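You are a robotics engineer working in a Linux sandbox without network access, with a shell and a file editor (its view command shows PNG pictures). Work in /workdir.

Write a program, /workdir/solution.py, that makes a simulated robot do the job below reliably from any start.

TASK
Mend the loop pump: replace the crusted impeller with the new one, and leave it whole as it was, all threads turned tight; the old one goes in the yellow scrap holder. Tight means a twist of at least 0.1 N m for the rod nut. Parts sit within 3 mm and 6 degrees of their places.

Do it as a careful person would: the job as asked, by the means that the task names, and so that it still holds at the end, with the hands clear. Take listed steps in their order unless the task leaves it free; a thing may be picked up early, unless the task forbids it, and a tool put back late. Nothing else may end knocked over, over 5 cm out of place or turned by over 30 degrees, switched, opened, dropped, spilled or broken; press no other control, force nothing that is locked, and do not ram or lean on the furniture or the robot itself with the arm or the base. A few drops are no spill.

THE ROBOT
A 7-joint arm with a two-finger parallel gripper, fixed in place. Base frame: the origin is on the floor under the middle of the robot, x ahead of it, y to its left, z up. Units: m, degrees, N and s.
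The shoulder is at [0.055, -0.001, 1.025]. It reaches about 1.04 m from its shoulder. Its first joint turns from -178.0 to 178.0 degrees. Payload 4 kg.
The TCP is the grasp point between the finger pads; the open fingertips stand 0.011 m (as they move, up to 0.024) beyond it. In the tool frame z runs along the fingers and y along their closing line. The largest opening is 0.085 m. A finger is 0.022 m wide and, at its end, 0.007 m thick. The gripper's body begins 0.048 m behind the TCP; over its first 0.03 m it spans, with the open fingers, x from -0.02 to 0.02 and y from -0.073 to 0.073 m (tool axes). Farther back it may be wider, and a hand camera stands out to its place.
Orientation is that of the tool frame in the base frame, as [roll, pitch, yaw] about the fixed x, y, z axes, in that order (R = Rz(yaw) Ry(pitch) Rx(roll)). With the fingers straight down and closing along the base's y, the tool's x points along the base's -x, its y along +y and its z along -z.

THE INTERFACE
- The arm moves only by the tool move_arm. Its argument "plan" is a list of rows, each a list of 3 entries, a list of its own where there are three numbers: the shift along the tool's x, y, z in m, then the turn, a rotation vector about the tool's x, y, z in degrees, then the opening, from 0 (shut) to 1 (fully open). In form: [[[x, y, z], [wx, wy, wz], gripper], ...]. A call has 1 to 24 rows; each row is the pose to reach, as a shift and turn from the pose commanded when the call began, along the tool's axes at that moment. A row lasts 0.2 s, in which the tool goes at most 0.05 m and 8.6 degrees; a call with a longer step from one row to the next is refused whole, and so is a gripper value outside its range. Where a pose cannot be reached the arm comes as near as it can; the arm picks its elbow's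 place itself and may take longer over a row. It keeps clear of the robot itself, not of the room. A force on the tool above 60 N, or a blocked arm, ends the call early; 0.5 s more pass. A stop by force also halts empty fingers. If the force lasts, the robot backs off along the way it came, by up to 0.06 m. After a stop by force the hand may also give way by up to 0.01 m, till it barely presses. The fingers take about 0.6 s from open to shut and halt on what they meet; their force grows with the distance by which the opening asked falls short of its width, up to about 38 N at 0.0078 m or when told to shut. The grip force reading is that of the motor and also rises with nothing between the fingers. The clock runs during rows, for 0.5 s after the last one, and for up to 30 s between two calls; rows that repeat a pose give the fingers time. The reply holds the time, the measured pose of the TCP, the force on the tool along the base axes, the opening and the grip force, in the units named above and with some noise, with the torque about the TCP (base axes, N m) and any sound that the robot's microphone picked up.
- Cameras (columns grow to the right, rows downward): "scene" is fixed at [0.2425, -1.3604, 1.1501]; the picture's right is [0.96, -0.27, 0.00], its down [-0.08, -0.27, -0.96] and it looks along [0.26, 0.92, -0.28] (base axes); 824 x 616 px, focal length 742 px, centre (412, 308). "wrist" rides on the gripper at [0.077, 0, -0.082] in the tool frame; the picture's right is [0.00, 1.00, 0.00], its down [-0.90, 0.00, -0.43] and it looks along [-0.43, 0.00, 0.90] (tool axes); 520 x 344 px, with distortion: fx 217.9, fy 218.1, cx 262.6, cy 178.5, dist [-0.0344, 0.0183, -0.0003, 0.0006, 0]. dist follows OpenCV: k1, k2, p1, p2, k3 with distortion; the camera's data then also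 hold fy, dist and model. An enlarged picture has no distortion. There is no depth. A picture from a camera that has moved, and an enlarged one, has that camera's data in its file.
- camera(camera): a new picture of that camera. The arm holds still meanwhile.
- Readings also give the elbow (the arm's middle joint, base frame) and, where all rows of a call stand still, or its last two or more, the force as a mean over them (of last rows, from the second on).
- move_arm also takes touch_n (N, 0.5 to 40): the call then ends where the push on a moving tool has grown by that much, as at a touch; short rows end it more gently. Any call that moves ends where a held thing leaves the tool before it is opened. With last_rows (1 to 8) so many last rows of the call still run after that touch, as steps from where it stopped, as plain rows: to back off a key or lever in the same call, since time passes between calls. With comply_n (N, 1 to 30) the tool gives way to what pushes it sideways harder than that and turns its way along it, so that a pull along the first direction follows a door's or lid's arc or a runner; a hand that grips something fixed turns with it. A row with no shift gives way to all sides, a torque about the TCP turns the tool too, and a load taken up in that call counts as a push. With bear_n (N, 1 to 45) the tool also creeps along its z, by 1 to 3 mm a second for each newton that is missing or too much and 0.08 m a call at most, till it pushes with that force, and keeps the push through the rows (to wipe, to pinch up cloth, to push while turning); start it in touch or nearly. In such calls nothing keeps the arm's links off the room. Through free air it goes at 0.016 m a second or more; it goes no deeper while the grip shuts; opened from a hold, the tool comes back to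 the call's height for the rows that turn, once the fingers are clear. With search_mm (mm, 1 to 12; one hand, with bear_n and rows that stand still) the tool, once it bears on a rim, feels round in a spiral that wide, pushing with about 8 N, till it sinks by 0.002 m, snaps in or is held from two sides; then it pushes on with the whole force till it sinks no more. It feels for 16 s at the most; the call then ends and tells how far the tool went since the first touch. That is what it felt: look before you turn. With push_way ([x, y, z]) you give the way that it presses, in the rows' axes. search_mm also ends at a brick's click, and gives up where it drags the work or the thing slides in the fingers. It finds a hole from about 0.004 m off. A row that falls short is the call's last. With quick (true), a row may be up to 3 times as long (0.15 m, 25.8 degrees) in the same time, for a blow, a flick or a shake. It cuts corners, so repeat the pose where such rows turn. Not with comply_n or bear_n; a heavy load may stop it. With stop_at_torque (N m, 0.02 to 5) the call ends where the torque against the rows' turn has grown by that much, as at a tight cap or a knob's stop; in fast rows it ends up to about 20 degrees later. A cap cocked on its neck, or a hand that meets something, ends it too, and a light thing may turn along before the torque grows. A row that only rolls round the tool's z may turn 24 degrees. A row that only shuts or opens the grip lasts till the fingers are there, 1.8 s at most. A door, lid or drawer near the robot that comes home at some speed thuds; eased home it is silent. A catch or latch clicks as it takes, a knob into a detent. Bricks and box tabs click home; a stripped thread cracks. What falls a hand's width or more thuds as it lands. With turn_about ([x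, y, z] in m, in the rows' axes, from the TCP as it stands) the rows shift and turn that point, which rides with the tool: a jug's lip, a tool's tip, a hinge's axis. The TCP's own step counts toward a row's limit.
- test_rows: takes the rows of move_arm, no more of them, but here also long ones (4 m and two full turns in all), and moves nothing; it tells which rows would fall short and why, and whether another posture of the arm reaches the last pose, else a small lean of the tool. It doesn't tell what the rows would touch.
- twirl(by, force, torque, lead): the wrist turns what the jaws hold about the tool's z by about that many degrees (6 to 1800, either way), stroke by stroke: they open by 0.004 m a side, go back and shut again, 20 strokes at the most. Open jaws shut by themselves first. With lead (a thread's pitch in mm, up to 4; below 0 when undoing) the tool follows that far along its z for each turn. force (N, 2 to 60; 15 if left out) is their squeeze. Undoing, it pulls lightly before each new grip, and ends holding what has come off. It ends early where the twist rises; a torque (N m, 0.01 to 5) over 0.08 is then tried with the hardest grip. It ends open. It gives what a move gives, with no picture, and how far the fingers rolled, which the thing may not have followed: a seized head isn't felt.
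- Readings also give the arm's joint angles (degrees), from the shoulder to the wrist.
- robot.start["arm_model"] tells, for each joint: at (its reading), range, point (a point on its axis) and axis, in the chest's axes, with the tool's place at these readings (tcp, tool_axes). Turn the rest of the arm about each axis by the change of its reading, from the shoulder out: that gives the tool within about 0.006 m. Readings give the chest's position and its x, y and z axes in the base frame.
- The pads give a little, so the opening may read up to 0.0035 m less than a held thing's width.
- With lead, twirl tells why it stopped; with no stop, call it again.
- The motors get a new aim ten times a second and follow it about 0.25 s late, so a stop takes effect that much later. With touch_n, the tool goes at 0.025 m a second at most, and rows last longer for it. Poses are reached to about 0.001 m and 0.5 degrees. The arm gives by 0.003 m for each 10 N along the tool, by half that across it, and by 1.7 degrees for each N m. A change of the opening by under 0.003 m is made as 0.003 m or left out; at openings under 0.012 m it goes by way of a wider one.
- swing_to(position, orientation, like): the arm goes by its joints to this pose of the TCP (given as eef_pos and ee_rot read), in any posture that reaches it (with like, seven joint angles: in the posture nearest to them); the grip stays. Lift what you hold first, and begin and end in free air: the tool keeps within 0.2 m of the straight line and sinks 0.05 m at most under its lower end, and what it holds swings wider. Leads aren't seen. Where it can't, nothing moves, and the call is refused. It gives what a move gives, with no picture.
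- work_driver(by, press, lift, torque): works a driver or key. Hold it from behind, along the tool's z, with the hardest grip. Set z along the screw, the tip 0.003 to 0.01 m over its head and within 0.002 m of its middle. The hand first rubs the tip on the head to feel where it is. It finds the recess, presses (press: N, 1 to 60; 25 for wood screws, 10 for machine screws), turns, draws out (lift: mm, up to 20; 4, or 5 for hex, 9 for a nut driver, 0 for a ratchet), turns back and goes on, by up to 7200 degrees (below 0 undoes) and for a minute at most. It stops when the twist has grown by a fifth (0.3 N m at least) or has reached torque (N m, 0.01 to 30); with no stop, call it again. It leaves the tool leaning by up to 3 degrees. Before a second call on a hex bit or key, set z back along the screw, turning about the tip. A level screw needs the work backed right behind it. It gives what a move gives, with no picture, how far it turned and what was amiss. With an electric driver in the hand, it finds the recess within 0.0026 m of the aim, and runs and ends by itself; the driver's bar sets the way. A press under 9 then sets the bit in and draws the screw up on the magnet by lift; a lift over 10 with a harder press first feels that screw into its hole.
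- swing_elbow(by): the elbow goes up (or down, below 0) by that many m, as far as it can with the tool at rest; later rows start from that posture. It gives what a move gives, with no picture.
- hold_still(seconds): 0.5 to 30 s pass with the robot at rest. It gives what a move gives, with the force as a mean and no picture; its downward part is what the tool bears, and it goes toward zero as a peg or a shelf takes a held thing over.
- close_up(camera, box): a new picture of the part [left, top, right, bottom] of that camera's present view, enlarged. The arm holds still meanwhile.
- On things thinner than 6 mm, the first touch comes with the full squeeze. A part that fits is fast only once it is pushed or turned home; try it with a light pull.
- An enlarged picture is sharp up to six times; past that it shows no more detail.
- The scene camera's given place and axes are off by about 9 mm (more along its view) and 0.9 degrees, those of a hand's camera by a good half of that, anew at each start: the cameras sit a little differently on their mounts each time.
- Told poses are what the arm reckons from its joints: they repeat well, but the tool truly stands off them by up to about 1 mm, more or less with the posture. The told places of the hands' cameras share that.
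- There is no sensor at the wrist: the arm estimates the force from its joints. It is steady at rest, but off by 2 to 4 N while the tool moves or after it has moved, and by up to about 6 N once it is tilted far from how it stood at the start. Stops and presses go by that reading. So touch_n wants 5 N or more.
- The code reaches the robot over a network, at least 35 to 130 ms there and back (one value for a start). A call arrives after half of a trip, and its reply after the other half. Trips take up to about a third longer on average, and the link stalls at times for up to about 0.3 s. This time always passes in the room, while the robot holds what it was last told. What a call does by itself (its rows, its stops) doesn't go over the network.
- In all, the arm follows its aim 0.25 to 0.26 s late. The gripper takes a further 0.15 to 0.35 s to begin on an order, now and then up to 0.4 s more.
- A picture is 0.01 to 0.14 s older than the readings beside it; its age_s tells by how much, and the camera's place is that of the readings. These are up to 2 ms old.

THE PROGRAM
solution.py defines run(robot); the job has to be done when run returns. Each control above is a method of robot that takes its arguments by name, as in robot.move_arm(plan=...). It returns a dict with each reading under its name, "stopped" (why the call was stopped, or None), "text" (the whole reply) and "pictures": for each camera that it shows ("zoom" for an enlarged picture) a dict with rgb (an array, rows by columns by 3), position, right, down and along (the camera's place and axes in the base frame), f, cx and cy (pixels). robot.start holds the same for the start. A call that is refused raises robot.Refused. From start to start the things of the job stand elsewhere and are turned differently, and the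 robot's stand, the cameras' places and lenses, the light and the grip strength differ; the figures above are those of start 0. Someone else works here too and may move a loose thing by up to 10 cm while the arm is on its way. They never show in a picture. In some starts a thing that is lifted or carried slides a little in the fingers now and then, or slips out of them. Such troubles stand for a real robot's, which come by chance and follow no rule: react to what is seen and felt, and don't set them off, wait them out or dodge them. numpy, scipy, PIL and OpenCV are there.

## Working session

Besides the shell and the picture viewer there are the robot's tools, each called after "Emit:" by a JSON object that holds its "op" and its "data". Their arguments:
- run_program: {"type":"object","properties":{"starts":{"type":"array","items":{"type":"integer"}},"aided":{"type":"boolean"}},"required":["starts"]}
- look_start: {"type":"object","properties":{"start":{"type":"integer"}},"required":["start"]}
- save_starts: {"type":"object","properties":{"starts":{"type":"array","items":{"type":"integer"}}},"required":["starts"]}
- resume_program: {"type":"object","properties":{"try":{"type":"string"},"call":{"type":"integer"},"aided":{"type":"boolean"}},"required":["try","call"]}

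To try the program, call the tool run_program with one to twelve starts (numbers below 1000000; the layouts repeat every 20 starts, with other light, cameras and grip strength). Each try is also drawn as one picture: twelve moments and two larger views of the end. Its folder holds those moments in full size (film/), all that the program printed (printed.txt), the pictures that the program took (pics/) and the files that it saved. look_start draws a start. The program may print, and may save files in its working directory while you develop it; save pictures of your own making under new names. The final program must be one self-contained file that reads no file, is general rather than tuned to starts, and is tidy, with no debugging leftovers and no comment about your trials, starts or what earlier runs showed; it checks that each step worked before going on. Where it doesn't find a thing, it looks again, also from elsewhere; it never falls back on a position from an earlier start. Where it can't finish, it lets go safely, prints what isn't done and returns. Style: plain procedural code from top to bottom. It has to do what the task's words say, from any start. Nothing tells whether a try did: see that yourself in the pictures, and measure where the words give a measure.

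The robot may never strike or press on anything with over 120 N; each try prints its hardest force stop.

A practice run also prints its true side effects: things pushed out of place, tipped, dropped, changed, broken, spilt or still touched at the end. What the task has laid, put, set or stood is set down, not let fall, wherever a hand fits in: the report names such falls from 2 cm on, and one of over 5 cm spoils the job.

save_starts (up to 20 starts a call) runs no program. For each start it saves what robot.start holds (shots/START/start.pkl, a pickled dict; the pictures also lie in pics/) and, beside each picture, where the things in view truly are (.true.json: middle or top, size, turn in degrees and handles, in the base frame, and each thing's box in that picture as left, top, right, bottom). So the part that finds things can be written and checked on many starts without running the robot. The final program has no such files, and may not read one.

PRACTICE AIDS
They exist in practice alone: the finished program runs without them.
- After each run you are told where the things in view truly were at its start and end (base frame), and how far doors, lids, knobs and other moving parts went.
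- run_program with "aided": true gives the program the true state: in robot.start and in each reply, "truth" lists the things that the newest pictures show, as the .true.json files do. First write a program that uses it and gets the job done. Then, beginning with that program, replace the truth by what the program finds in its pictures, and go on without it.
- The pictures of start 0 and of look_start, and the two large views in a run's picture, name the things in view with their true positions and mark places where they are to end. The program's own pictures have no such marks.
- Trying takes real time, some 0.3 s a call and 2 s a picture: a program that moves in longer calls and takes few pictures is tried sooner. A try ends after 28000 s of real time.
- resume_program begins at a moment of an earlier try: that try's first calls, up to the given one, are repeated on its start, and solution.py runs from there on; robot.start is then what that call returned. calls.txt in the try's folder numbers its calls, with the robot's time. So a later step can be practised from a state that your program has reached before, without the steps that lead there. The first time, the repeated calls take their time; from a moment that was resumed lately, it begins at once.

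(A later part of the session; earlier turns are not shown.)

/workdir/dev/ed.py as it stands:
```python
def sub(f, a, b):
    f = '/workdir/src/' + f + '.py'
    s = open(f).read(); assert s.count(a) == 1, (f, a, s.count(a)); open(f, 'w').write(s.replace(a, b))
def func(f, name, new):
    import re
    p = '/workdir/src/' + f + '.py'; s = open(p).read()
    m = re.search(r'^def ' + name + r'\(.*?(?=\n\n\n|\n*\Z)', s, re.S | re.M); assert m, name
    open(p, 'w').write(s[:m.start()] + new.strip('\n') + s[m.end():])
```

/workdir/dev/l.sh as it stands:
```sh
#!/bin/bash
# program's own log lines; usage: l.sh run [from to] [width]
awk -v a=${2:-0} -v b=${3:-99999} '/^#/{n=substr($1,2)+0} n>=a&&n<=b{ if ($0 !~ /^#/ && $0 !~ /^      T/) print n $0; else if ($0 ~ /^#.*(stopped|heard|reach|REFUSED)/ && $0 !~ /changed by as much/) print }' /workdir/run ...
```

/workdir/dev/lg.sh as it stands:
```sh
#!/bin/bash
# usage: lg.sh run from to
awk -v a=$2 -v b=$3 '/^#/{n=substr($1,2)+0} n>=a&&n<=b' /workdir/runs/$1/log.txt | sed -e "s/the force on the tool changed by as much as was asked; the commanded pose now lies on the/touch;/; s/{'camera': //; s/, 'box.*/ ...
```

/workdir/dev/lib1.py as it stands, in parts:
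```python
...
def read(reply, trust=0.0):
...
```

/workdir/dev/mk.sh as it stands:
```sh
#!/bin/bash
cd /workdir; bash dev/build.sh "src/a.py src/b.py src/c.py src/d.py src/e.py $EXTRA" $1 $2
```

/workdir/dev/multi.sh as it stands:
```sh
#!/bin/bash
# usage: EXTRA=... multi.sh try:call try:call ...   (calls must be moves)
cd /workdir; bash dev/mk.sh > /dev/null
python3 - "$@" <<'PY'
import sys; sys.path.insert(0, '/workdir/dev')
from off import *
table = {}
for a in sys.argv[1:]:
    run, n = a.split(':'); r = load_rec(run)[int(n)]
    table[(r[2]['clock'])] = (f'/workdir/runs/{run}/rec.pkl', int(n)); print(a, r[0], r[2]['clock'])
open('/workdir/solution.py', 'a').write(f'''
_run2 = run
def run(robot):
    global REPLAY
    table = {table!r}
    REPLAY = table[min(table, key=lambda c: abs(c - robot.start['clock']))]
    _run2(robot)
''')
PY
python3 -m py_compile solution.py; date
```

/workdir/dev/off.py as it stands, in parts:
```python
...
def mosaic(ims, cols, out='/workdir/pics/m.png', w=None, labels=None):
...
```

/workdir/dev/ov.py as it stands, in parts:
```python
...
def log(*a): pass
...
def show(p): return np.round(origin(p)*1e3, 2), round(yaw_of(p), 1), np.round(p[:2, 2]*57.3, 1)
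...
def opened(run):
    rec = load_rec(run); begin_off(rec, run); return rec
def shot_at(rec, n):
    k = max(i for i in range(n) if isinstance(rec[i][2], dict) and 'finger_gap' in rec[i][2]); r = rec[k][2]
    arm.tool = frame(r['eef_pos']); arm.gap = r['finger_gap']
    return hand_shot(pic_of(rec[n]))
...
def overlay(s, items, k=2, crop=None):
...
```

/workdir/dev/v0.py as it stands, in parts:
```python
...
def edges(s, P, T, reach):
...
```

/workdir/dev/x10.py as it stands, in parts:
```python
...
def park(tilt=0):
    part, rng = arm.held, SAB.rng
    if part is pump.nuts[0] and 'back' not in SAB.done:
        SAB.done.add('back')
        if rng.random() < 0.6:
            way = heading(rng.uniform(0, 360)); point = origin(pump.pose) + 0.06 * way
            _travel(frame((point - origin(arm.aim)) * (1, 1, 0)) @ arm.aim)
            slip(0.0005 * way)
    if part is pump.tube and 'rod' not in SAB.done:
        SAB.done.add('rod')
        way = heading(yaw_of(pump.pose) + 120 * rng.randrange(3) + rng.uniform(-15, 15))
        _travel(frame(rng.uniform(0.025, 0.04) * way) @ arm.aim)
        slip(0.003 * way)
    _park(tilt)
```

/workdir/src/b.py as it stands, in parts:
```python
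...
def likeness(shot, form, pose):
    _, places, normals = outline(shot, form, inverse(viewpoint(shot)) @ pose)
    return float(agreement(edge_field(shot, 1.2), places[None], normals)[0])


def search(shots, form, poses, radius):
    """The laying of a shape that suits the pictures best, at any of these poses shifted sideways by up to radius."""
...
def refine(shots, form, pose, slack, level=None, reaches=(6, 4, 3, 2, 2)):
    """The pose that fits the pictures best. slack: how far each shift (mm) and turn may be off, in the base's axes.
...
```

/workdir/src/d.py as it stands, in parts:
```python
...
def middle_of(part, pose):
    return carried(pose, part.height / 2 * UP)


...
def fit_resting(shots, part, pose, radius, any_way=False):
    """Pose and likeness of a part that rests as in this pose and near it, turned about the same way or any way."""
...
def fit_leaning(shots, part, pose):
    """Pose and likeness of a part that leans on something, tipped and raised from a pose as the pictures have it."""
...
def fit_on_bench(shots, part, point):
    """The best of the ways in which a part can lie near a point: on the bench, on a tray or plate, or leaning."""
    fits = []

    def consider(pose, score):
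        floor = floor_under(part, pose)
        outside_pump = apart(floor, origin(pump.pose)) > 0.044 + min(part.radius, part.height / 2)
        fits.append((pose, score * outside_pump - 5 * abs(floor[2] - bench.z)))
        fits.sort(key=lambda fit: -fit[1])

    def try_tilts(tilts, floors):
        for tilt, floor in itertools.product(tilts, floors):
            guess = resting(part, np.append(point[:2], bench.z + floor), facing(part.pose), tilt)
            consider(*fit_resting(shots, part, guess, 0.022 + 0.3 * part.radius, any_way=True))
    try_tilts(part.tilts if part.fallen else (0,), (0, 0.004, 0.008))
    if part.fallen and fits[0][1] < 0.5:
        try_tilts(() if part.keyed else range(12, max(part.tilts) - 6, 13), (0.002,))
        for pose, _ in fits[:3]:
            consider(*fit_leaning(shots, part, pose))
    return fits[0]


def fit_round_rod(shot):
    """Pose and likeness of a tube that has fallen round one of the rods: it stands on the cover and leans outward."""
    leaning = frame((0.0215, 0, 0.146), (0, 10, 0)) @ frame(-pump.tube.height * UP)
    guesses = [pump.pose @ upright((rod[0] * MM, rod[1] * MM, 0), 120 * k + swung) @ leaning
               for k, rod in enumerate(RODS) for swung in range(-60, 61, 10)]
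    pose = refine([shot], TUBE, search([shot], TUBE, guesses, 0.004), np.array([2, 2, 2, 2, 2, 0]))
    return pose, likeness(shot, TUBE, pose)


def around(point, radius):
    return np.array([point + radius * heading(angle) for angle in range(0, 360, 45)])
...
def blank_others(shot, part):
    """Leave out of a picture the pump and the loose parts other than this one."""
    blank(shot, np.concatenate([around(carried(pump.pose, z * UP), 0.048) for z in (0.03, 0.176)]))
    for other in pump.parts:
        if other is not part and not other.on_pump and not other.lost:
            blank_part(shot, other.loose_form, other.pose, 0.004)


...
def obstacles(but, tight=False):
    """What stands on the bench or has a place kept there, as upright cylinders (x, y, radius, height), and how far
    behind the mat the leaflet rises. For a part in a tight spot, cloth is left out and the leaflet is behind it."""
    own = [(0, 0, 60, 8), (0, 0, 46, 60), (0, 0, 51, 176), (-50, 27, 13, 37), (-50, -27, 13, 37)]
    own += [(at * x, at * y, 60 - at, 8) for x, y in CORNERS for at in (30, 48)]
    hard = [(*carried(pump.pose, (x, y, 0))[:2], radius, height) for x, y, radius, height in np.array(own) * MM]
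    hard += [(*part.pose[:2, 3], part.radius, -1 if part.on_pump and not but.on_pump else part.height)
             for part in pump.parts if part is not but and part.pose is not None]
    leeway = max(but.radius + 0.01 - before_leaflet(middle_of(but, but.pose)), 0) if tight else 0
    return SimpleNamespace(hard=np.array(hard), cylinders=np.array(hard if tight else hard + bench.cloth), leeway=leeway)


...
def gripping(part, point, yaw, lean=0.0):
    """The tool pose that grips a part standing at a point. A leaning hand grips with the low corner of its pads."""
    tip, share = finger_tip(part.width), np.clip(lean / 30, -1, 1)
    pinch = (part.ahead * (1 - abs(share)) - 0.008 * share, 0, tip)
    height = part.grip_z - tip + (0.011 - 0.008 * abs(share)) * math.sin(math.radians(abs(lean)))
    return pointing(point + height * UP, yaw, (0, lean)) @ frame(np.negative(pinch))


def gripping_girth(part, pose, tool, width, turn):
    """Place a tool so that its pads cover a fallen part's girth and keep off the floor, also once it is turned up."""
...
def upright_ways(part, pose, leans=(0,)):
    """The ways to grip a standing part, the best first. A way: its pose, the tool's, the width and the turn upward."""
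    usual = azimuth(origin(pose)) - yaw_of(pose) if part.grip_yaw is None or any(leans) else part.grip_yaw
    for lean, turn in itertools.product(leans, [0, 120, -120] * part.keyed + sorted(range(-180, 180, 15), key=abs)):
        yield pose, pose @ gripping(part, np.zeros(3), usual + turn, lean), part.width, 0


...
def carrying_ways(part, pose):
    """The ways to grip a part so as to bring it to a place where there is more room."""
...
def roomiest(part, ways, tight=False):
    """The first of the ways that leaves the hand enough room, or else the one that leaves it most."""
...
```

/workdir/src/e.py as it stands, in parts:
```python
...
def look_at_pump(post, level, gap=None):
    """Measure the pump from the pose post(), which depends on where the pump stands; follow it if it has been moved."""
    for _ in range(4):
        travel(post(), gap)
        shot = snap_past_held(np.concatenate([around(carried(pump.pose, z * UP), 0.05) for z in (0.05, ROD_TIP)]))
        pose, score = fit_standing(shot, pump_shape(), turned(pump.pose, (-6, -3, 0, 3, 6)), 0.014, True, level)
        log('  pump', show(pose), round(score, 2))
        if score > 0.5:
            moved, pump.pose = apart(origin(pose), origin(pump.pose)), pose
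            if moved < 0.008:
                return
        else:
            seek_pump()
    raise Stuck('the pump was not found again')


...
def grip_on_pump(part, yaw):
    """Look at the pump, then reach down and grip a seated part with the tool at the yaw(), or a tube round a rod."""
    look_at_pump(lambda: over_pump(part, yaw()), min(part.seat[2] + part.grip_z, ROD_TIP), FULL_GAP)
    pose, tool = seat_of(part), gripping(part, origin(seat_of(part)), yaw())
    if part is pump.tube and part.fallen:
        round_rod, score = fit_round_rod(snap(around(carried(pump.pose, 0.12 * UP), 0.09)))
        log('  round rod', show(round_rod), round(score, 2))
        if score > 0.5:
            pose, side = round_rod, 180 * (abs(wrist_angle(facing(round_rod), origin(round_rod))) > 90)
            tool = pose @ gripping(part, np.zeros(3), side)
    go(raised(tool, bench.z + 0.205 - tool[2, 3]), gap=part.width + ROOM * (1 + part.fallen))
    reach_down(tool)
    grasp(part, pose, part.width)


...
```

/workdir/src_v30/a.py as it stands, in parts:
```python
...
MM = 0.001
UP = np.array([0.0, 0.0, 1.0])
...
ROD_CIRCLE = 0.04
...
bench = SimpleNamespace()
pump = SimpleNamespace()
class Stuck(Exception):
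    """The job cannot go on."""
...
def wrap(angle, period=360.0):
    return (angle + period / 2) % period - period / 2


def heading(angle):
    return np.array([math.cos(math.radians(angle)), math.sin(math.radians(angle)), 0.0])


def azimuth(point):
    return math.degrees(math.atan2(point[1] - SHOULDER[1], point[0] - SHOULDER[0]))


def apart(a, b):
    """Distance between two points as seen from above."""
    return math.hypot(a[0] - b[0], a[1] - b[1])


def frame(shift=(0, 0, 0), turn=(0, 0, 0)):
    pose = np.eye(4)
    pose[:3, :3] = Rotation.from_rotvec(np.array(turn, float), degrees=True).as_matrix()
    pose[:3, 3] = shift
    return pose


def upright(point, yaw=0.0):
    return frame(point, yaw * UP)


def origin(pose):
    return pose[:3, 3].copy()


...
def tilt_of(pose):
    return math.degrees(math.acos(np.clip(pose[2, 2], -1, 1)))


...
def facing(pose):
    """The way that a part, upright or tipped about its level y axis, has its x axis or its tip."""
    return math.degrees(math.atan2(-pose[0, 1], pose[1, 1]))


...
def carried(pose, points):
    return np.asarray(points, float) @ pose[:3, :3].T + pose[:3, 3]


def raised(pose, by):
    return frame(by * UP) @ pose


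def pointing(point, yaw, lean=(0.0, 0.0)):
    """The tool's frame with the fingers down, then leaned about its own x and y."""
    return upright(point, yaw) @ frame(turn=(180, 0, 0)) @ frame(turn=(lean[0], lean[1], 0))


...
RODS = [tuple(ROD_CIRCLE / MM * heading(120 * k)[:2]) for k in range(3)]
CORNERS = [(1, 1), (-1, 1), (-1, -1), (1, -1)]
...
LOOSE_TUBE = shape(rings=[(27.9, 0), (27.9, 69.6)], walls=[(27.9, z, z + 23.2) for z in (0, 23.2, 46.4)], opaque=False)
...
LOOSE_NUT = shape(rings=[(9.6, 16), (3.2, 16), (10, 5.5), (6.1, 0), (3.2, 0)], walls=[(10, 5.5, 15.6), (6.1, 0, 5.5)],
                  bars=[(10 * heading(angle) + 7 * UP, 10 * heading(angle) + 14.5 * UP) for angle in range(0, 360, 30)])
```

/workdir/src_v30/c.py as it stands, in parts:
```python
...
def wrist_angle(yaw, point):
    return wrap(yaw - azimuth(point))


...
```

View /workdir/pics/m.png

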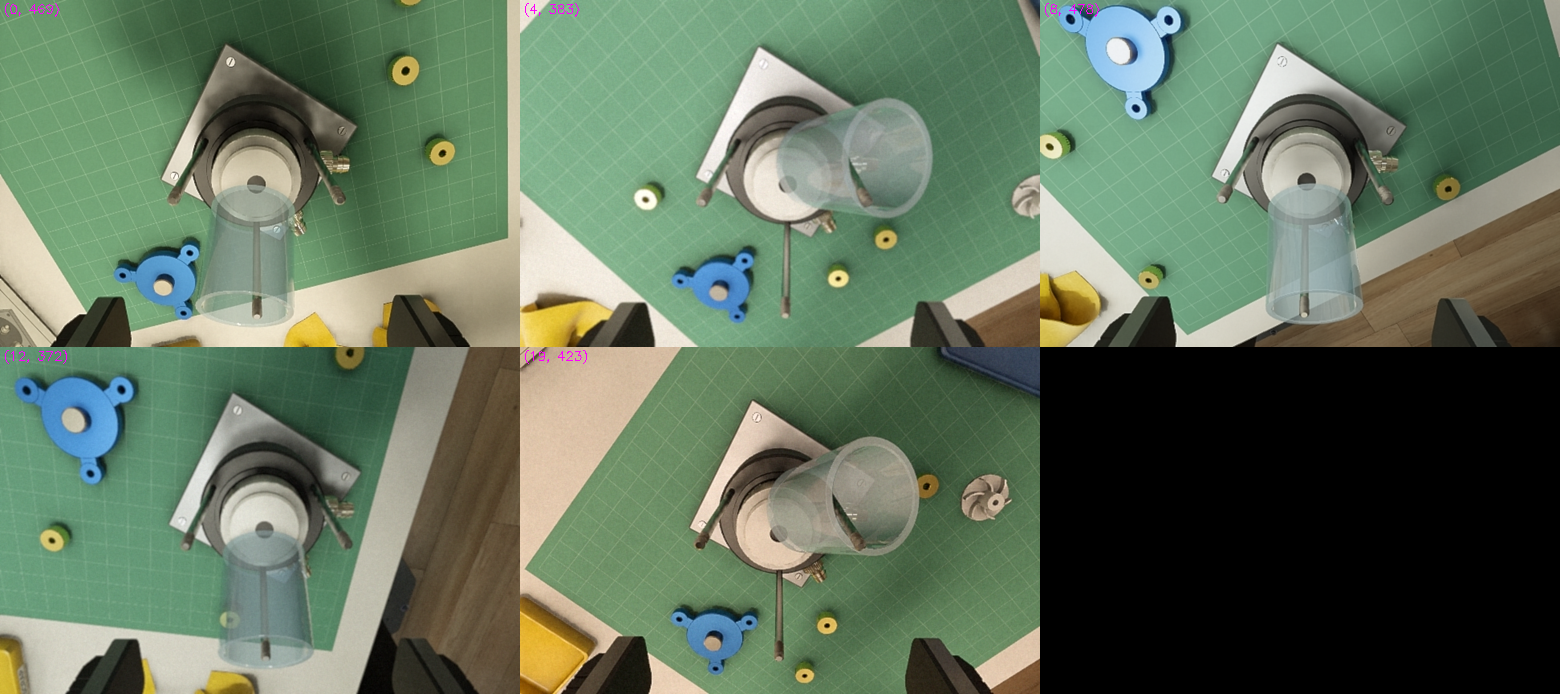

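```bash
cd /workdir/dev; cat > p.py <<'E'
from ed import *
func('d', 'fit_round_rod', '''
def fit_round_rod(shot):
    """Pose and likeness of a tube that has fallen round one of the rods: it stands on the cover and leans outward."""
    guesses = []
    for k, swung, (out, tilt) in itertools.product(range(3), range(-60, 61, 10), ((15, 10), (7, 21), (0, 32))):
        leaning = frame((out * MM, 0, 0.11), (0, tilt, 0)) @ frame(-pump.tube.height / 2 * UP)
        guesses.append(pump.pose @ upright(ROD_CIRCLE * heading(120 * k), 120 * k + swung) @ leaning)
    pose = refine([shot], LOOSE_TUBE, search([shot], LOOSE_TUBE, guesses, 0.004), np.array([2, 2, 2, 2, 2, 0]))
    return pose, likeness(shot, LOOSE_TUBE, pose)
''')
sub('e', '''            pose, side = round_rod, 180 * (abs(wrist_angle(facing(round_rod), origin(round_rod))) > 90)
            tool = pose @ gripping(part, np.zeros(3), side)
''', '''            pose, toward = round_rod, azimuth(origin(round_rod))
            tool = gripping(part, carried(pose, 0.055 * UP) - 0.058 * UP, toward + wrap(facing(pose) - toward, 180))
''')
sub('d', '''    return SimpleNamespace(hard=np.array(hard), cylinders=np.array(hard if tight else hard + bench.cloth), leeway=leeway)
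''', '''    cloth = [] if tight else bench.cloth
    return SimpleNamespace(hard=np.array(hard), cylinders=np.array(hard + cloth), leeway=leeway)
''')
E
python3 p.py; cat > t32.py <<'E'
from ov import *
for run, lo, hi in [(f'034_start{s}', 360, 700) for s in (0, 4, 8, 12, 19)] + [('033_start13', 652, 800), ('033_start7', 345, 360), ('033_start7', 240, 345), ('033_start13', 420, 560)]:
    rec = opened(run); k = 0; last = None
    lines = open(f'/workdir/runs/{run}/log.txt').read().split('\n'); n = 0
    for l in lines:
        if l[:1] == '#': n = int(l.split()[0][1:])
        if l.startswith('  pump ('):
            v = [float(x) for x in re.findall(r'-?\d+\.\d*', l)]; pump.pose = upright(np.array(v[:3])*MM, v[3])
        if lo <= n < hi and ('round rod' in l if run[:3] == '034' else l.startswith('  pump (')) and k < 3:
            s = shot_at(rec, n); k += 1
            pose, score = fit_round_rod(s); print(run, n, middle_of(pump.tube, pose).round(4), round(tilt_of(pose), 1), round(facing(pose)), round(score, 2))
E
python3 t32.py; bash l.sh 034_start10 135 205 140 | grep -v seek; bash lg.sh 034_start10 146 152 170
```

```text
034_start0 469 [ 0.4388 -0.4654  0.8505] 31.1 63 0.49
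034_start0 566 [ 0.4387 -0.4654  0.8506] 31.1 64 0.49
034_start0 662 [ 0.439  -0.4653  0.8504] 31.1 64 0.5
034_start4 383 [ 0.4943 -0.4644  0.8506] 32.2 -96 0.66
034_start4 479 [ 0.4942 -0.4642  0.8504] 32.2 -96 0.65
034_start4 576 [ 0.4943 -0.4643  0.8505] 32.1 -97 0.64
034_start8 478 [ 0.3923 -0.5056  0.8502] 31.9 148 0.53
034_start8 573 [ 0.392  -0.5055  0.8501] 32.0 148 0.53
034_start8 671 [ 0.3922 -0.5055  0.8502] 32.0 148 0.54
034_start12 372 [ 0.3099 -0.4182  0.85  ] 31.7 98 0.5
034_start12 468 [ 0.3101 -0.4182  0.8503] 31.6 98 0.52
034_start12 565 [ 0.3098 -0.4183  0.8499] 31.7 98 0.51
034_start19 423 [ 0.5009 -0.5128  0.8508] 31.1 -96 0.69
034_start19 518 [ 0.5003 -0.5124  0.8503] 32.4 -87 0.5
034_start19 614 [ 0.5008 -0.5117  0.8504] 32.6 -87 0.49
033_start13 657 [ 0.4761 -0.3438  0.8514] 10.1 43 0.69
033_start13 753 [ 0.4782 -0.3473  0.8521] 9.3 33 0.69
033_start7 350 [ 0.3813 -0.2884  0.8512] 31.6 -168 0.27
033_start7 288 [ 0.3776 -0.2831  0.8503] 32.3 162 0.24
033_start7 324 [ 0.4458 -0.321   0.8489] 10.6 -78 0.22
033_start7 339 [ 0.3813 -0.287   0.8517] 31.6 -168 0.27
033_start13 433 [ 0.4596 -0.3539  0.849 ] 32.9 63 0.22
033_start13 466 [ 0.3785 -0.3566  0.8461] 11.2 153 0.33
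033_start13 489 [ 0.4615 -0.3536  0.8496] 32.3 63 0.2
147 part rod nut 0 turn 0 way -16 [-0. -28.] -5.3 0.02 ([456.65, -409.43, 747.91]), 0.0, 0.0) 0.55
149 met something 7.3680
151 met something 11.7680
152 AGAIN False
154STEP remove ['rod nut']
195 part rod nut 0 turn 0 way -166 [0. 43.] -11.3 0.02 ([459.63, -410.17, 747.91]), 0.0, 0.0) 0.9
197 met something 11.2640
199 met something 12.4640
200 AGAIN False
202STEP remove ['rod nut']
#146 hold_ t256.4 0.4801 -0.4137 0.8284 | 179.3 26.5 -15.8 F 0.1 1.7 1.0 Mz 0.02 g 0.0421 0.1 j7 18.9 {'seconds': 0.5} 
#147 close_up 'wrist'
  part rod nut 0 turn 0 way -16 [ -0. -28.] -5.3 0.02 (array([ 456.65, -409.43,  747.91]), 0.0, 0.0) 0.55
#148 t257.6 0.4801 -0.4137 0.8284 | 179.3 26.5 -15.8 F 0.0 1.7 1.0 Mz 0.04 g 0.0308 0.0 j7 18.9  
#149 t260.0 0.4678 -0.4116 0.8038 | -179.9 27.4 -15.5 F 1.6 -1.3 1.8 Mz -0.07 g 0.0308 0.1 j7 17.1 {'touch_n': 6} ["stopped in row 9: touch; row's line, as far along as t
  met something 7.368065456611839
#150 t260.8 0.4677 -0.4115 0.8085 | -179.9 27.3 -15.5 F 3.3 -2.4 -1.0 Mz -0.29 g 0.0308 0.1 j7 17.1  
#151 t262.0 0.4677 -0.4115 0.8082 | 179.8 27.4 -15.8 F 2.4 -1.6 0.6 Mz -0.14 g 0.0308 0.1 j7 16.8 {'touch_n': 6} ["stopped in row 3: touch; row's line, as far along as th
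  met something 11.76806545661191
#152 t262.7 0.4665 -0.4116 0.813 | 179.8 28.1 -15.8 F 1.3 0.6 0.5 Mz -0.03 g 0.0308 0.0 j7 17.4  
  AGAIN False
```

```bash
cd /workdir/dev; sed -i 's/        if score > 0.5:\n            pose, toward/XX/' ../src/e.py; python3 - <<'E'
from ed import *
sub('e', "        if score > 0.5:\n            pose, toward", "        if score > 0.42:\n            pose, toward")
E
cat > t33.py <<'E'
from ov import *
import random
rec = opened('034_start10'); bench.back = [0, 0.9]; bench.cloth = []
nut = pump.nuts[0]; nut.on_pump = False; nut.fallen = True; pump.new.on_pump = True
def model(exact):
    own = [(0, 0, 60, 8), (-50, 27, 13, 37), (-50, -27, 13, 37)] + [(at * x, at * y, 60 - at, 8) for x, y in CORNERS for at in (30, 48)]
    own += [(0, 0, 46, 54), (0, 0, 30, 171)] + [(*rod, 10.5, 176) for rod in RODS] if exact else [(0, 0, 46, 60), (0, 0, 51, 176)]
    h = np.array([(*carried(pump.pose, (x, y, 0))[:2], r, z) for x, y, r, z in np.array(own) * MM])
    return SimpleNamespace(hard=h, cylinders=h, leeway=0)
def edge_ways(part, pose):
    for lean, turn, off in itertools.product(range(-40, 51, 10), range(-180, 180, 15), (-0.007, 0.007)):
        yield pose, gripping_girth(part, pose, pointing((0, 0, 0), turn, (0, lean)), 0.02, 0) @ frame((off, 0, -abs(off * math.sin(math.radians(lean))))), 0.02, 0
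def side_ways(part, pose):
    for lean, side, turn in itertools.product(range(-30, 51, 10), (-20, -10, 10, 20), range(-180, 180, 15)):
        tool = gripping(part, origin(pose), turn, lean); p = origin(pose) + 0.011 * UP
        yield pose, frame(p, side * heading(turn)) @ frame(-p) @ raised(tool, 0.002), 0.02, 0
rng = random.Random(1); R = []
for k in range(30):
    pump.pose = upright((rng.uniform(0.32, 0.52), rng.uniform(-0.52, -0.3), 0.74), rng.uniform(0, 360))
    while True:
        p = np.array([rng.uniform(-.056, .056), rng.uniform(-.056, .056), 0.008])
        if apart(p, (0, 0)) > 0.056 and min(apart(p, (-0.05, y)) for y in (0.027, -0.027)) > 0.02: break
    nut.pose = upright(carried(pump.pose, p)); bench.failed = []; row = []
    for exact, extra in ((0, None), (1, None), (1, edge_ways), (1, side_ways)):
        obstacles = lambda but, tight=False: model(exact)
        ways = extra(nut, nut.pose) if extra else itertools.chain(upright_ways(nut, nut.pose), carrying_ways(nut, nut.pose))
        row.append(round(roomiest(nut, ways).room * 1e3))
    R.append(row); print(row, round(apart(p, (0, 0))*1e3), end='; ')
R = np.array(R); print(); print((R > 0).mean(0), (R > -3).mean(0), (R[:, 1:3].max(1) > 0).mean())
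E
python3 t33.py
```

```text
[-14, -14, -10, -12] 56; [-11, -11, -8, -10] 69; [-7, -7, -1, -1] 65; [-4, -4, 4, -3] 58; [2, 2, 8, 4] 73; [3, 3, 7, 6] 75; [6, 6, 8, 5] 71; [7, 7, 8, 7] 76; [-4, -4, 2, 4] 63; [-4, -4, -1, 2] 67; [-20, -20, -17, -16] 56; [-12, -12, -11, -12] 67; [4, 4, 5, 1] 58; [9, 9, 7, 8] 70; [6, 6, 7, 6] 61; [-2, -2, 4, 0] 56; [-2, -2, 5, -1] 60; [-19, -19, -14, -13] 66; [-6, -6, -2, -1] 67; [7, 7, 9, 8] 75; [4, 4, 6, 6] 74; [-12, -12, -9, -8] 61; [-6, -6, -1, -2] 68; [2, 2, 5, 2] 58; [-29, -29, -31, -30] 65; [-7, -7, -5, -2] 60; [-6, -6, -1, -4] 57; [-18, -18, -15, -7] 56; [-16, -16, -8, -5] 57; [-12, -12, -7, -6] 60; 
[0.33333333 0.33333333 0.46666667 0.4       ] [0.4        0.4        0.63333333 0.6       ] 0.4666666666666667
```

```bash
cd /workdir/dev; cat > p.py <<'E'
from ed import *
func('d', 'carrying_ways', '''
def carrying_ways(part, pose, shifts=(0.0,)):
    """The ways to grip a part so as to bring it to a place where there is more room. Shifts use the pads' edges."""
    if tilt_of(pose) < 20:
        yield from upright_ways(part, pose, (*range(10, 60, 3), *range(-10, -41, -6)))
    round_above = abs(tilt_of(pose) - 90) > 85 and not part.keyed
    sides = [(side, part.girth[0]) for side in range(0, 360, 15 if round_above else 180)]
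    sides += [(90, part.height), (270, part.height)] if abs(tilt_of(pose) - 90) < 5 else []
    for shift, lean, (side, width) in itertools.product(shifts, sorted(range(-40, 51, 10), key=abs), sides):
        tool = gripping_girth(part, pose, pointing((0, 0, 0), facing(pose) + side, (0, lean)), width, 0)
        yield pose, frame(shift * heading(facing(pose) + side)) @ tool, width, 0
''')
func('d', 'choose_grip', '''
def choose_grip(part):
    """The way in which the hand gets at a part on the bench. The less room there is, the more ways are weighed."""
    direct = list((upright_ways if tilt_of(part.pose) < 20 else turning_ways)(part, part.pose))
    way = roomiest(part, direct)
    if way.room < 0.003:
        way = roomiest(part, [*direct, *carrying_ways(part, part.pose)])
    if way.room < 0:
        way = roomiest(part, [*direct, *carrying_ways(part, part.pose, (0.0, -0.006, 0.006))], tight=True)
    if way.room < -0.025:
        raise Stuck(f'the hand cannot get at the {part.name}')
    return way
''')
E
python3 p.py; cd ..; awk 'length > 120 && !/log\(/ {print FILENAME": "FNR}' src/*.py; cat >> dev/x10.py <<'E'
class Done(Exception): pass
_remove = remove
def remove(part):
    if part is pump.cover: log('TEST OVER'); raise Done
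    _remove(part)
E
sed -i 's/rng.random() < 0.6:/rng.random() < 0.9:/; s/^P_LIFT, P_OFF, P_BACK, P_ON = 0.0, .*/P_LIFT, P_OFF, P_BACK, P_ON = 0, 0, 0, 0/' dev/x10.py; EXTRA=dev/x10.py bash dev/mk.sh
```

```text
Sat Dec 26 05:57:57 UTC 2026
```

Emit:
{"op": "run_program", "data": {"starts": [0,4,10,12,19], "aided": true}}

```text
start 0: the program ran to its end; ended at 867 s after 400 calls; force stops 0; side effects: none; picture: runs/035_start0/film.png
truly, at the start (base frame, m): loop pump middle [0.421, -0.5, 0.823], turned -136.0 degrees; new impeller middle [0.432, -0.81, 0.754], turned -100.0 degrees; pump cover middle [0.423, -0.502, 0.811], turned -136.0 degrees; reservoir tube middle [0.423, -0.502, 0.856], turned -136.0 degrees; reservoir top middle [0.43, -0.509, 0.897], turned -136.0 degrees; rod nut middle [0.451, -0.531, 0.907], turned -136.0 degrees; rod nut middle [0.434, -0.464, 0.907], turned -136.0 degrees; rod nut middle [0.384, -0.512, 0.907], turned -136.0 degrees; yellow scrap holder top [0.585, -0.28, 0.744], turned -90.0 degrees
truly, at the end (base frame, m): loop pump middle [0.421, -0.501, 0.823], turned -136.0 degrees; new impeller middle [0.271, -0.641, 0.75], turned -140.0 degrees; pump cover middle [0.423, -0.502, 0.811], turned -136.0 degrees; reservoir tube middle [0.35, -0.611, 0.775], turned -13.0 degrees; reservoir top middle [0.549, -0.415, 0.752], turned -116.0 degrees; rod nut middle [0.3, -0.531, 0.748], turned -56.0 degrees; rod nut middle [0.41, -0.381, 0.748], turned -153.0 degrees; rod nut middle [0.3, -0.47, 0.748], turned 0.0 degrees; yellow scrap holder top [0.585, -0.28, 0.744], turned -90.0 degrees; blue spares tray middle [0.447, -0.83, 0.746], turned -100.0 degrees; drip towel middle [0.37, -0.227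, 0.76], its own corners [[0.311, -0.199, 0.741], [0.344, -0.313, 0.741], [0.413, -0.321, 0.741], [0.466, -0.112, 0.742]], 29% lying open

start 4: the program ran to its end; ended at 870 s after 402 calls; force stops 0; side effects: none; picture: runs/035_start4/film.png
truly, at the start (base frame, m): loop pump middle [0.496, -0.425, 0.823], turned -66.0 degrees; new impeller middle [0.427, -0.674, 0.754], turned -82.0 degrees; pump cover middle [0.499, -0.424, 0.811], turned -66.0 degrees; reservoir tube middle [0.499, -0.424, 0.856], turned -66.0 degrees; reservoir top middle [0.508, -0.42, 0.897], turned -66.0 degrees; rod nut middle [0.535, -0.408, 0.907], turned -66.0 degrees; rod nut middle [0.466, -0.4, 0.907], turned -66.0 degrees; rod nut middle [0.494, -0.463, 0.907], turned -66.0 degrees; yellow scrap holder top [0.635, -0.13, 0.744], turned -90.0 degrees; drip towel middle [0.42, -0.077, 0.76], its own corners [[0.361, -0.049, 0.741], [0.394, -0.163, 0.741], [0.463, -0.171, 0.741], [0.516, 0.038, 0.742]], 29% lying open
truly, at the end (base frame, m): loop pump middle [0.496, -0.425, 0.823], turned -66.0 degrees; new impeller middle [0.331, -0.579, 0.75], turned -83.0 degrees; pump cover middle [0.498, -0.424, 0.811], turned -66.0 degrees; reservoir tube middle [0.621, -0.38, 0.775], turned -66.0 degrees; reservoir top middle [0.438, -0.283, 0.752], turned -46.0 degrees; rod nut middle [0.54, -0.299, 0.748], turned -14.0 degrees; rod nut middle [0.381, -0.45, 0.748], turned 123.0 degrees; rod nut middle [0.371, -0.39, 0.748], turned 80.0 degrees; yellow scrap holder top [0.635, -0.13, 0.744], turned -90.0 degrees; leaflet middle [0.868, -0.347, 0.873], turned -87.0 degrees; blue spares tray middle [0.447, -0.69, 0.746], turned -82.0 degrees; drip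 towel middle [0.42, -0.077, 0.76], its own corners [[0.361, -0.049, 0.741], [0.394, -0.163, 0.741], [0.463, -0.171, 0.741], [0.516, 0.038, 0.742]], 29% lying open

start 10: the program ran to its end; ended at 1163 s after 518 calls; force stops 0; side effects: none; picture: runs/035_start10/film.png
truly, at the start (base frame, m): loop pump middle [0.406, -0.378, 0.823], turned -94.0 degrees; new impeller middle [0.476, -0.757, 0.754], turned -64.0 degrees; pump cover middle [0.408, -0.378, 0.811], turned -94.0 degrees; reservoir tube middle [0.408, -0.378, 0.856], turned -94.0 degrees; reservoir top middle [0.418, -0.379, 0.897], turned -94.0 degrees; rod nut middle [0.448, -0.381, 0.907], turned -94.0 degrees; rod nut middle [0.391, -0.342, 0.907], turned -94.0 degrees; rod nut middle [0.386, -0.411, 0.907], turned -94.0 degrees; yellow scrap holder top [0.585, -0.18, 0.744], turned -90.0 degrees; drip towel middle [0.37, -0.127, 0.76], its own corners [[0.311, -0.099, 0.741], [0.344, -0.213, 0.741], [0.413, -0.221, 0.741], [0.466, -0.012, 0.742]], 29% lying open
truly, at the end (base frame, m): loop pump middle [0.406, -0.378, 0.823], turned -94.0 degrees; new impeller middle [0.38, -0.6, 0.75], turned -63.0 degrees; pump cover middle [0.409, -0.379, 0.811], turned -94.0 degrees; reservoir tube middle [0.409, -0.379, 0.856], turned -94.0 degrees; reservoir top middle [0.418, -0.379, 0.897], turned -94.0 degrees; rod nut middle [0.461, -0.41, 0.758], turned -82.0 degrees; rod nut middle [0.391, -0.342, 0.907], turned -94.0 degrees; rod nut middle [0.386, -0.412, 0.907], turned -94.0 degrees; yellow scrap holder top [0.585, -0.18, 0.744], turned -90.0 degrees; leaflet middle [0.79, -0.458, 0.873], turned -109.0 degrees; drip towel middle [0.37, -0.127, 0.76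], its own corners [[0.311, -0.099, 0.741], [0.344, -0.213, 0.741], [0.413, -0.221, 0.741], [0.466, -0.012, 0.742]], 29% lying open; blue spares tray middle [0.5, -0.765, 0.746], turned -64.0 degrees
Stopped: the rod nut was not found. Not done: take off the rod nut; take off the rod nut; take off the rod nut; take off the reservoir top; take off the reservoir tube; take off the pump cover; take off the crusted impeller; fit the new impeller; fit the pump cover; fit the reservoir tube; fit the reservoir top; run down the rod nut; run down the rod nut; run down the rod nut; tighten the rod nut; tighten the rod nut; tighten the rod nut; look the pump over in its place

start 12: the program ran to its end; ended at 857 s after 412 calls; force stops 0; side effects: none; picture: runs/035_start12/film.png
truly, at the start (base frame, m): loop pump middle [0.314, -0.456, 0.823], turned -112.0 degrees; new impeller middle [0.376, -0.742, 0.754], turned -89.0 degrees; pump cover middle [0.316, -0.457, 0.811], turned -112.0 degrees; reservoir tube middle [0.316, -0.457, 0.856], turned -112.0 degrees; reservoir top middle [0.325, -0.461, 0.897], turned -112.0 degrees; rod nut middle [0.353, -0.472, 0.907], turned -112.0 degrees; rod nut middle [0.311, -0.418, 0.907], turned -112.0 degrees; rod nut middle [0.285, -0.482, 0.907], turned -112.0 degrees; yellow scrap holder top [0.585, -0.23, 0.744], turned -90.0 degrees; drip towel middle [0.37, -0.177, 0.76], its own corners [[0.311, -0.149, 0.741], [0.344, -0.263, 0.741], [0.413, -0.271, 0.741], [0.466, -0.062, 0.742]], 29% lying open
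truly, at the end (base frame, m): loop pump middle [0.313, -0.457, 0.823], turned -112.0 degrees; new impeller middle [0.28, -0.64, 0.75], turned -89.0 degrees; pump cover middle [0.316, -0.458, 0.811], turned -112.0 degrees; reservoir tube middle [0.42, -0.36, 0.775], turned -74.0 degrees; reservoir top middle [0.469, -0.504, 0.752], turned -112.0 degrees; rod nut middle [0.49, -0.4, 0.748], turned -101.0 degrees; rod nut middle [0.35, -0.33, 0.748], turned -95.0 degrees; rod nut middle [0.281, -0.57, 0.748], turned 140.0 degrees; yellow scrap holder top [0.585, -0.23, 0.744], turned -90.0 degrees; drip towel middle [0.37, -0.177, 0.76], its own corners [[0.311, -0.149, 0.741], [0.344, -0.263, 0.741], [0.413, -0.271, 0.741], [0.466, -0.062, 0.742]], 29% lying open; leaflet middle [0.702, -0.516, 0.873], turned -106.0 degrees; blue spares tray middle [0.395, -0.76, 0.746], turned -89.0 degrees

start 19: the program ran to its end; ended at 1344 s after 594 calls; force stops 0; side effects: none; picture: runs/035_start19/film.png
truly, at the start (base frame, m): loop pump middle [0.527, -0.498, 0.823], turned -77.0 degrees; new impeller middle [0.452, -0.697, 0.754], turned -64.0 degrees; pump cover middle [0.53, -0.498, 0.811], turned -77.0 degrees; reservoir tube middle [0.53, -0.498, 0.856], turned -77.0 degrees; reservoir top middle [0.539, -0.495, 0.897], turned -77.0 degrees; rod nut middle [0.569, -0.489, 0.907], turned -77.0 degrees; rod nut middle [0.502, -0.468, 0.907], turned -77.0 degrees; rod nut middle [0.518, -0.536, 0.907], turned -77.0 degrees; yellow scrap holder top [0.585, -0.18, 0.744], turned -90.0 degrees; drip towel middle [0.37, -0.127, 0.76], its own corners [[0.311, -0.099, 0.741], [0.344, -0.213, 0.741], [0.413, -0.221, 0.741], [0.466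, -0.012, 0.742]], 29% lying open
truly, at the end (base frame, m): loop pump middle [0.503, -0.474, 0.823], turned -77.0 degrees; new impeller middle [0.38, -0.6, 0.75], turned -64.0 degrees; pump cover middle [0.506, -0.475, 0.811], turned -76.0 degrees; reservoir tube middle [0.38, -0.5, 0.775], turned -143.0 degrees; reservoir top middle [0.468, -0.324, 0.752], turned -55.0 degrees; rod nut middle [0.38, -0.41, 0.748], turned -80.0 degrees; rod nut middle [0.36, -0.35, 0.748], turned -19.0 degrees; rod nut middle [0.431, -0.569, 0.748], turned 78.0 degrees; yellow scrap holder top [0.585, -0.18, 0.744], turned -90.0 degrees; blue spares tray middle [0.476, -0.705, 0.746], turned -64.0 degrees; drip towel middle [0.37, -0.127, 0.76], its own corners [[0.311, -0.099, 0.741], [0.344, -0.213, 0.741], [0.413, -0.221, 0.741], [0.466, -0.012, 0.742]], 29% lying open; leaflet middle [0.801, -0.474, 0.873], turned -105.0 degrees
```

```bash
cd /workdir/dev; python3 dr.py 035 | cut -c1-300; bash l.sh 035_start10 135 520 130 | grep -v "seek\|STEP" | head -24; cat > t34.py <<'E'
from ov import *
rec = opened('035_start10'); nut = pump.nuts[0]; nut.on_pump = False; nut.fallen = True; nut.pose = upright((0.46, -0.41, 0.74))
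ups = [n for n in range(121, 160) if rec[n][0] == 'close_up']; print(ups)
shots = [shot_at(rec, n) for n in ups[3:5]]; pump.new.lost = True
for s in shots: blank_others(s, nut)
pose, score = fit_on_bench(shots, nut, np.array([0.46, -0.41])); print(show(pose), score)
p2, s2 = fit_leaning(shots, nut, pose); print(show(p2), s2)
s = shot_at(rec, ups[5]); p3, s3 = fit_resting([s], nut, pose, 0.012); print(show(p3), s3)
mosaic([overlay(x, [(LOOSE_NUT, pose)], 1) for x in shots] + [overlay(s, [(LOOSE_NUT, p3)], 1)], 3)
E
python3 t34.py
```

```text
== 035_start0
  #280 rese-tube T(z109,t33) s0.21 s0.22 s0.0 s0.24 s0.21 s0.28 s0.26 s0.24 s0.0 s0.0 ON [0-0 l0 r14 0.66] .
 end #400
== 035_start10
  #129 rod-nut T(z18,t0) s0.6 [0-0 l-30 r-5 0.59] met met AGAIN#161 s0.59 s0.21 s0.34 s0.6 [0-0 l40 r-8 0.91] met met AGAIN#217 s0.58 s0.22 s0.57 ON AGAIN#261 s0.6 s0.18 s0.5 ON AGAIN#304 s0.57 s0.35 s0.02 s0.17 s0.3 s0.31 s0.28 s0.33 s0.22 s0.49 ON AGAIN#403 s0.59 s0.2 s0.48 [0-0 l-40 r-11 0.5] [0-
== 035_start12
  #289 rese-tube T(z109,t33) s0.0 s0.0 s0.17 s0.25 s0.18 s0.24 s0.24 s0.28 s0.21 s0.0 ON [0-0 l-0 r15 0.68] .
 end #412
== 035_start19
  #132 rod-nut T(z9,t90) s0.66 [90-0 l20 r-1 0.59] [90-90 l-40 r25 0.63] [0-0 l0 r16 0.72] .
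  #378 rese-tube T(z110,t31) s0.25 s0.26 s0.0 s0.37 s0.22 s0.29 s0.34 s0.27 s0.15 s0.0 ON AGAIN#472 s0.08 s0.23 s0.0 s0.0 s0.26 s0.24 s0.26 s0.23 s0.37 s0.0 ON [0-0 l0 r8 0.7] .
 end #594
== 035_start4
  #281 rese-tube T(z109,t33) s0.0 s0.17 s0.16 s0.27 s0.19 s0.28 s0.13 s0.17 s0.22 s0.0 ON [0-0 l-0 r18 0.64] .
 end #402
156 part rod nut 0 turn 0 way 0 [-0. -30.] -4.8 0.02 ([457.07, -410.17, 747.59]), -0.0, 0.0) 0.59
158 met something 6.0970
160 met something 9.4970
161 AGAIN False
212 part rod nut 0 turn 0 way -165 [-0. 40.] -8.4 0.02 ([460.27, -409.8 , 747.59]), -0.0, 0.0) 0.91
214 met something 8.6346
216 met something 11.4346
217 AGAIN False
253 ON PUMP?
257 pump ([408.69, -378.45, 739.59]), -4.2, 0.0) 0.79
261 nut [443.68 -380.96 903.59] 0.13 rise 5.0 seen 5.92 moved [-4.91 0.43]
261 AGAIN False
296 ON PUMP?
300 pump ([408.73, -378.37, 739.59]), -4.2, 0.0) 0.79
304 nut [444.03 -380.78 903.59] 0.15 rise 5.0 seen 5.71 moved [-4.59 0.52]
304 AGAIN False
395 ON PUMP?
399 pump ([408.58, -378.25, 739.59]), -4.3, 0.0) 0.8
403 nut [443.55 -380.89 903.59] 0.11 rise 5.0 seen 6.26 moved [-4.92 0.33]
403 AGAIN False
444 part rod nut 0 turn 0 way 26 [-0. -40.] -10.8 0.02 ([456.29, -412.61, 747.59]), -4.3, 0.0) 0.5
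458 part rod nut 0 turn 0 way 26 [-0. -40.] -10.7 0.02 ([456.43, -412.61, 747.59]), -4.3, 0.0) 0.51
473 part rod nut 0 turn 0 way 26 [-0. -40.] -10.2 0.02 ([456.78, -412.45, 747.59]), -4.3, 0.0) 0.52
488 part rod nut 0 turn 0 way 26 [-0. -40.] -10.1 0.02 ([456.38, -412.45, 747.59]), -4.3, 0.0) 0.49
[135, 139, 143, 146, 150, 156]
(array([ 460.7 , -408.77,  747.59]), 0.0, array([0., 0.])) 0.6016697175539899
(array([ 460.32, -409.69,  749.64]), -18.9, array([ 1.1, -0.4])) 0.6013623324533889
(array([ 457.05, -410.19,  747.59]), 0.0, array([0., 0.])) 0.588236508466235
```

```bash
cd /workdir/dev; cat > p.py <<'E'
from ed import *
sub('d', "(0, 0.004, 0.008))", "(0, 0.004, 0.01))")
sub('d', "own = [(0, 0, 60, 8), ", "own = [(0, 0, 60, 10), ")
sub('d', "(at * x, at * y, 60 - at, 8)", "(at * x, at * y, 60 - at, 10)")
E
python3 p.py; cd ..; EXTRA=dev/x10.py bash dev/multi.sh 035_start10:130
```

```text
035_start10:130 move_arm 226.7
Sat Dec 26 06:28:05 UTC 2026
```

Emit:
{"op": "resume_program", "data": {"try": "035_start10", "call": 130, "aided": true}}

```text
start 10: the program ran to its end; ended at 995 s after 333 calls; force stops 0; side effects: none; picture: runs/036_start10/film.png
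truly, at the start (base frame, m): loop pump middle [0.406, -0.378, 0.823], turned -94.0 degrees; new impeller middle [0.476, -0.757, 0.754], turned -64.0 degrees; pump cover middle [0.408, -0.378, 0.811], turned -94.0 degrees; reservoir tube middle [0.408, -0.378, 0.856], turned -94.0 degrees; reservoir top middle [0.418, -0.379, 0.897], turned -94.0 degrees; rod nut middle [0.448, -0.381, 0.907], turned -94.0 degrees; rod nut middle [0.391, -0.342, 0.907], turned -94.0 degrees; rod nut middle [0.386, -0.411, 0.907], turned -94.0 degrees; yellow scrap holder top [0.585, -0.18, 0.744], turned -90.0 degrees; drip towel middle [0.37, -0.127, 0.76], its own corners [[0.311, -0.099, 0.741], [0.344, -0.213, 0.741], [0.413, -0.221, 0.741], [0.466, -0.012, 0.742]], 29% lying open
truly, at the end (base frame, m): loop pump middle [0.406, -0.378, 0.823], turned -94.0 degrees; new impeller middle [0.38, -0.6, 0.75], turned -63.0 degrees; pump cover middle [0.409, -0.379, 0.811], turned -94.0 degrees; reservoir tube middle [0.409, -0.379, 0.856], turned -94.0 degrees; reservoir top middle [0.418, -0.379, 0.897], turned -94.0 degrees; rod nut middle [0.46, -0.41, 0.758], turned -82.0 degrees; rod nut middle [0.391, -0.342, 0.907], turned -94.0 degrees; rod nut middle [0.386, -0.412, 0.907], turned -94.0 degrees; yellow scrap holder top [0.585, -0.18, 0.744], turned -90.0 degrees; drip towel middle [0.37, -0.127, 0.76], its own corners [[0.311, -0.099, 0.741], [0.344, -0.213, 0.741], [0.413, -0.221, 0.741], [0.466, -0.012, 0.742]], 29% lying open; leaflet middle [0.79, -0.458, 0.873], turned -109.0 degrees; blue spares tray middle [0.5, -0.765, 0.746], turned -64.0 degrees
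Stopped: eight tries at it came to nothing. Not done: take off the rod nut; take off the rod nut; take off the rod nut; take off the reservoir top; take off the reservoir tube; take off the pump cover; take off the crusted impeller; fit the new impeller; fit the pump cover; fit the reservoir tube; fit the reservoir top; run down the rod nut; run down the rod nut; run down the rod nut; tighten the rod nut; tighten the rod nut; tighten the rod nut; look the pump over in its place
```

```bash
cd /workdir/dev; python3 dr.py 036 | cut -c1-400; bash l.sh 036_start10 135 260 130 | grep -v "seek\|STEP" | head -14
```

```text
== 036_start10
  #129 rod-nut T(z18,t0) s0.58 [0-0 l-30 r-5 0.61] met met AGAIN#162 s0.59 s0.21 s0.58 ON AGAIN#206 s0.59 s0.35 s0.2 s0.49 ON AGAIN#257 s0.6 s0.33 s0.23 s0.46 [0-0 l40 r-7 0.89] met met AGAIN#312 s0.6 s0.21 s0.59 ON AGAIN#356 s0.6 s0.3 s0.23 s0.51 [0-0 l-40 r-11 0.52] met met AGAIN#409 s0.6 s0.34 s0.21 s0.61 ON AGAIN#460 GAVE UP Stuck: Traceback (most recent call last): <run_path>.Stuck: eight tri
156 part rod nut 0 turn 0 way 0 [-0. -30.] -4.7 0.02 ([460.35, -410.17, 749.59]), -0.0, 0.0) 0.61
159 met something 17.3091
161 met something 19.7091
162 AGAIN False
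198 ON PUMP?
202 pump ([408.56, -378.41, 739.59]), -4.2, 0.0) 0.79
206 nut [443.61 -380.94 903.59] 0.12 rise 5.0 seen 5.93 moved [-4.84 0.4 ]
206 AGAIN False
249 ON PUMP?
253 pump ([408.69, -378.19, 739.59]), -4.2, 0.0) 0.8
257 nut [443.88 -380.79 903.59] 0.12 rise 5.0 seen 6.26 moved [-4.7 0.36]
257 AGAIN False
```

```bash
cd /workdir; cp -r src src_v36; cat dev/final.sh; bash dev/final.sh; wc -l solution.py; grep -n "log(\|show(\|_tb\|open(\|pickle\|truth" solution.py; awk 'length > 120 {print FILENAME": "FNR}' solution.py; python3 -m pyflakes solution.py 2>/dev/null; grep -n "#" solution.py | grep -v "# ----"
```

```text
#!/bin/bash
cd /workdir; cat src/[a-e].py | grep -v '^ *log(' > ${1:-solution.py}; python3 -m py_compile ${1:-solution.py}; python3 dev/names.py ${1:-solution.py} | grep -v shadows; date
unused top: ['run']
attrs never read: set()
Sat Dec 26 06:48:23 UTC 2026
1622 solution.py
1141:    changed.sort(key=lambda patch: abs(math.log(patch.sides.prod() * patch.fill / area)))
165:# The same parts with the edges that show only when they have fallen over.
```

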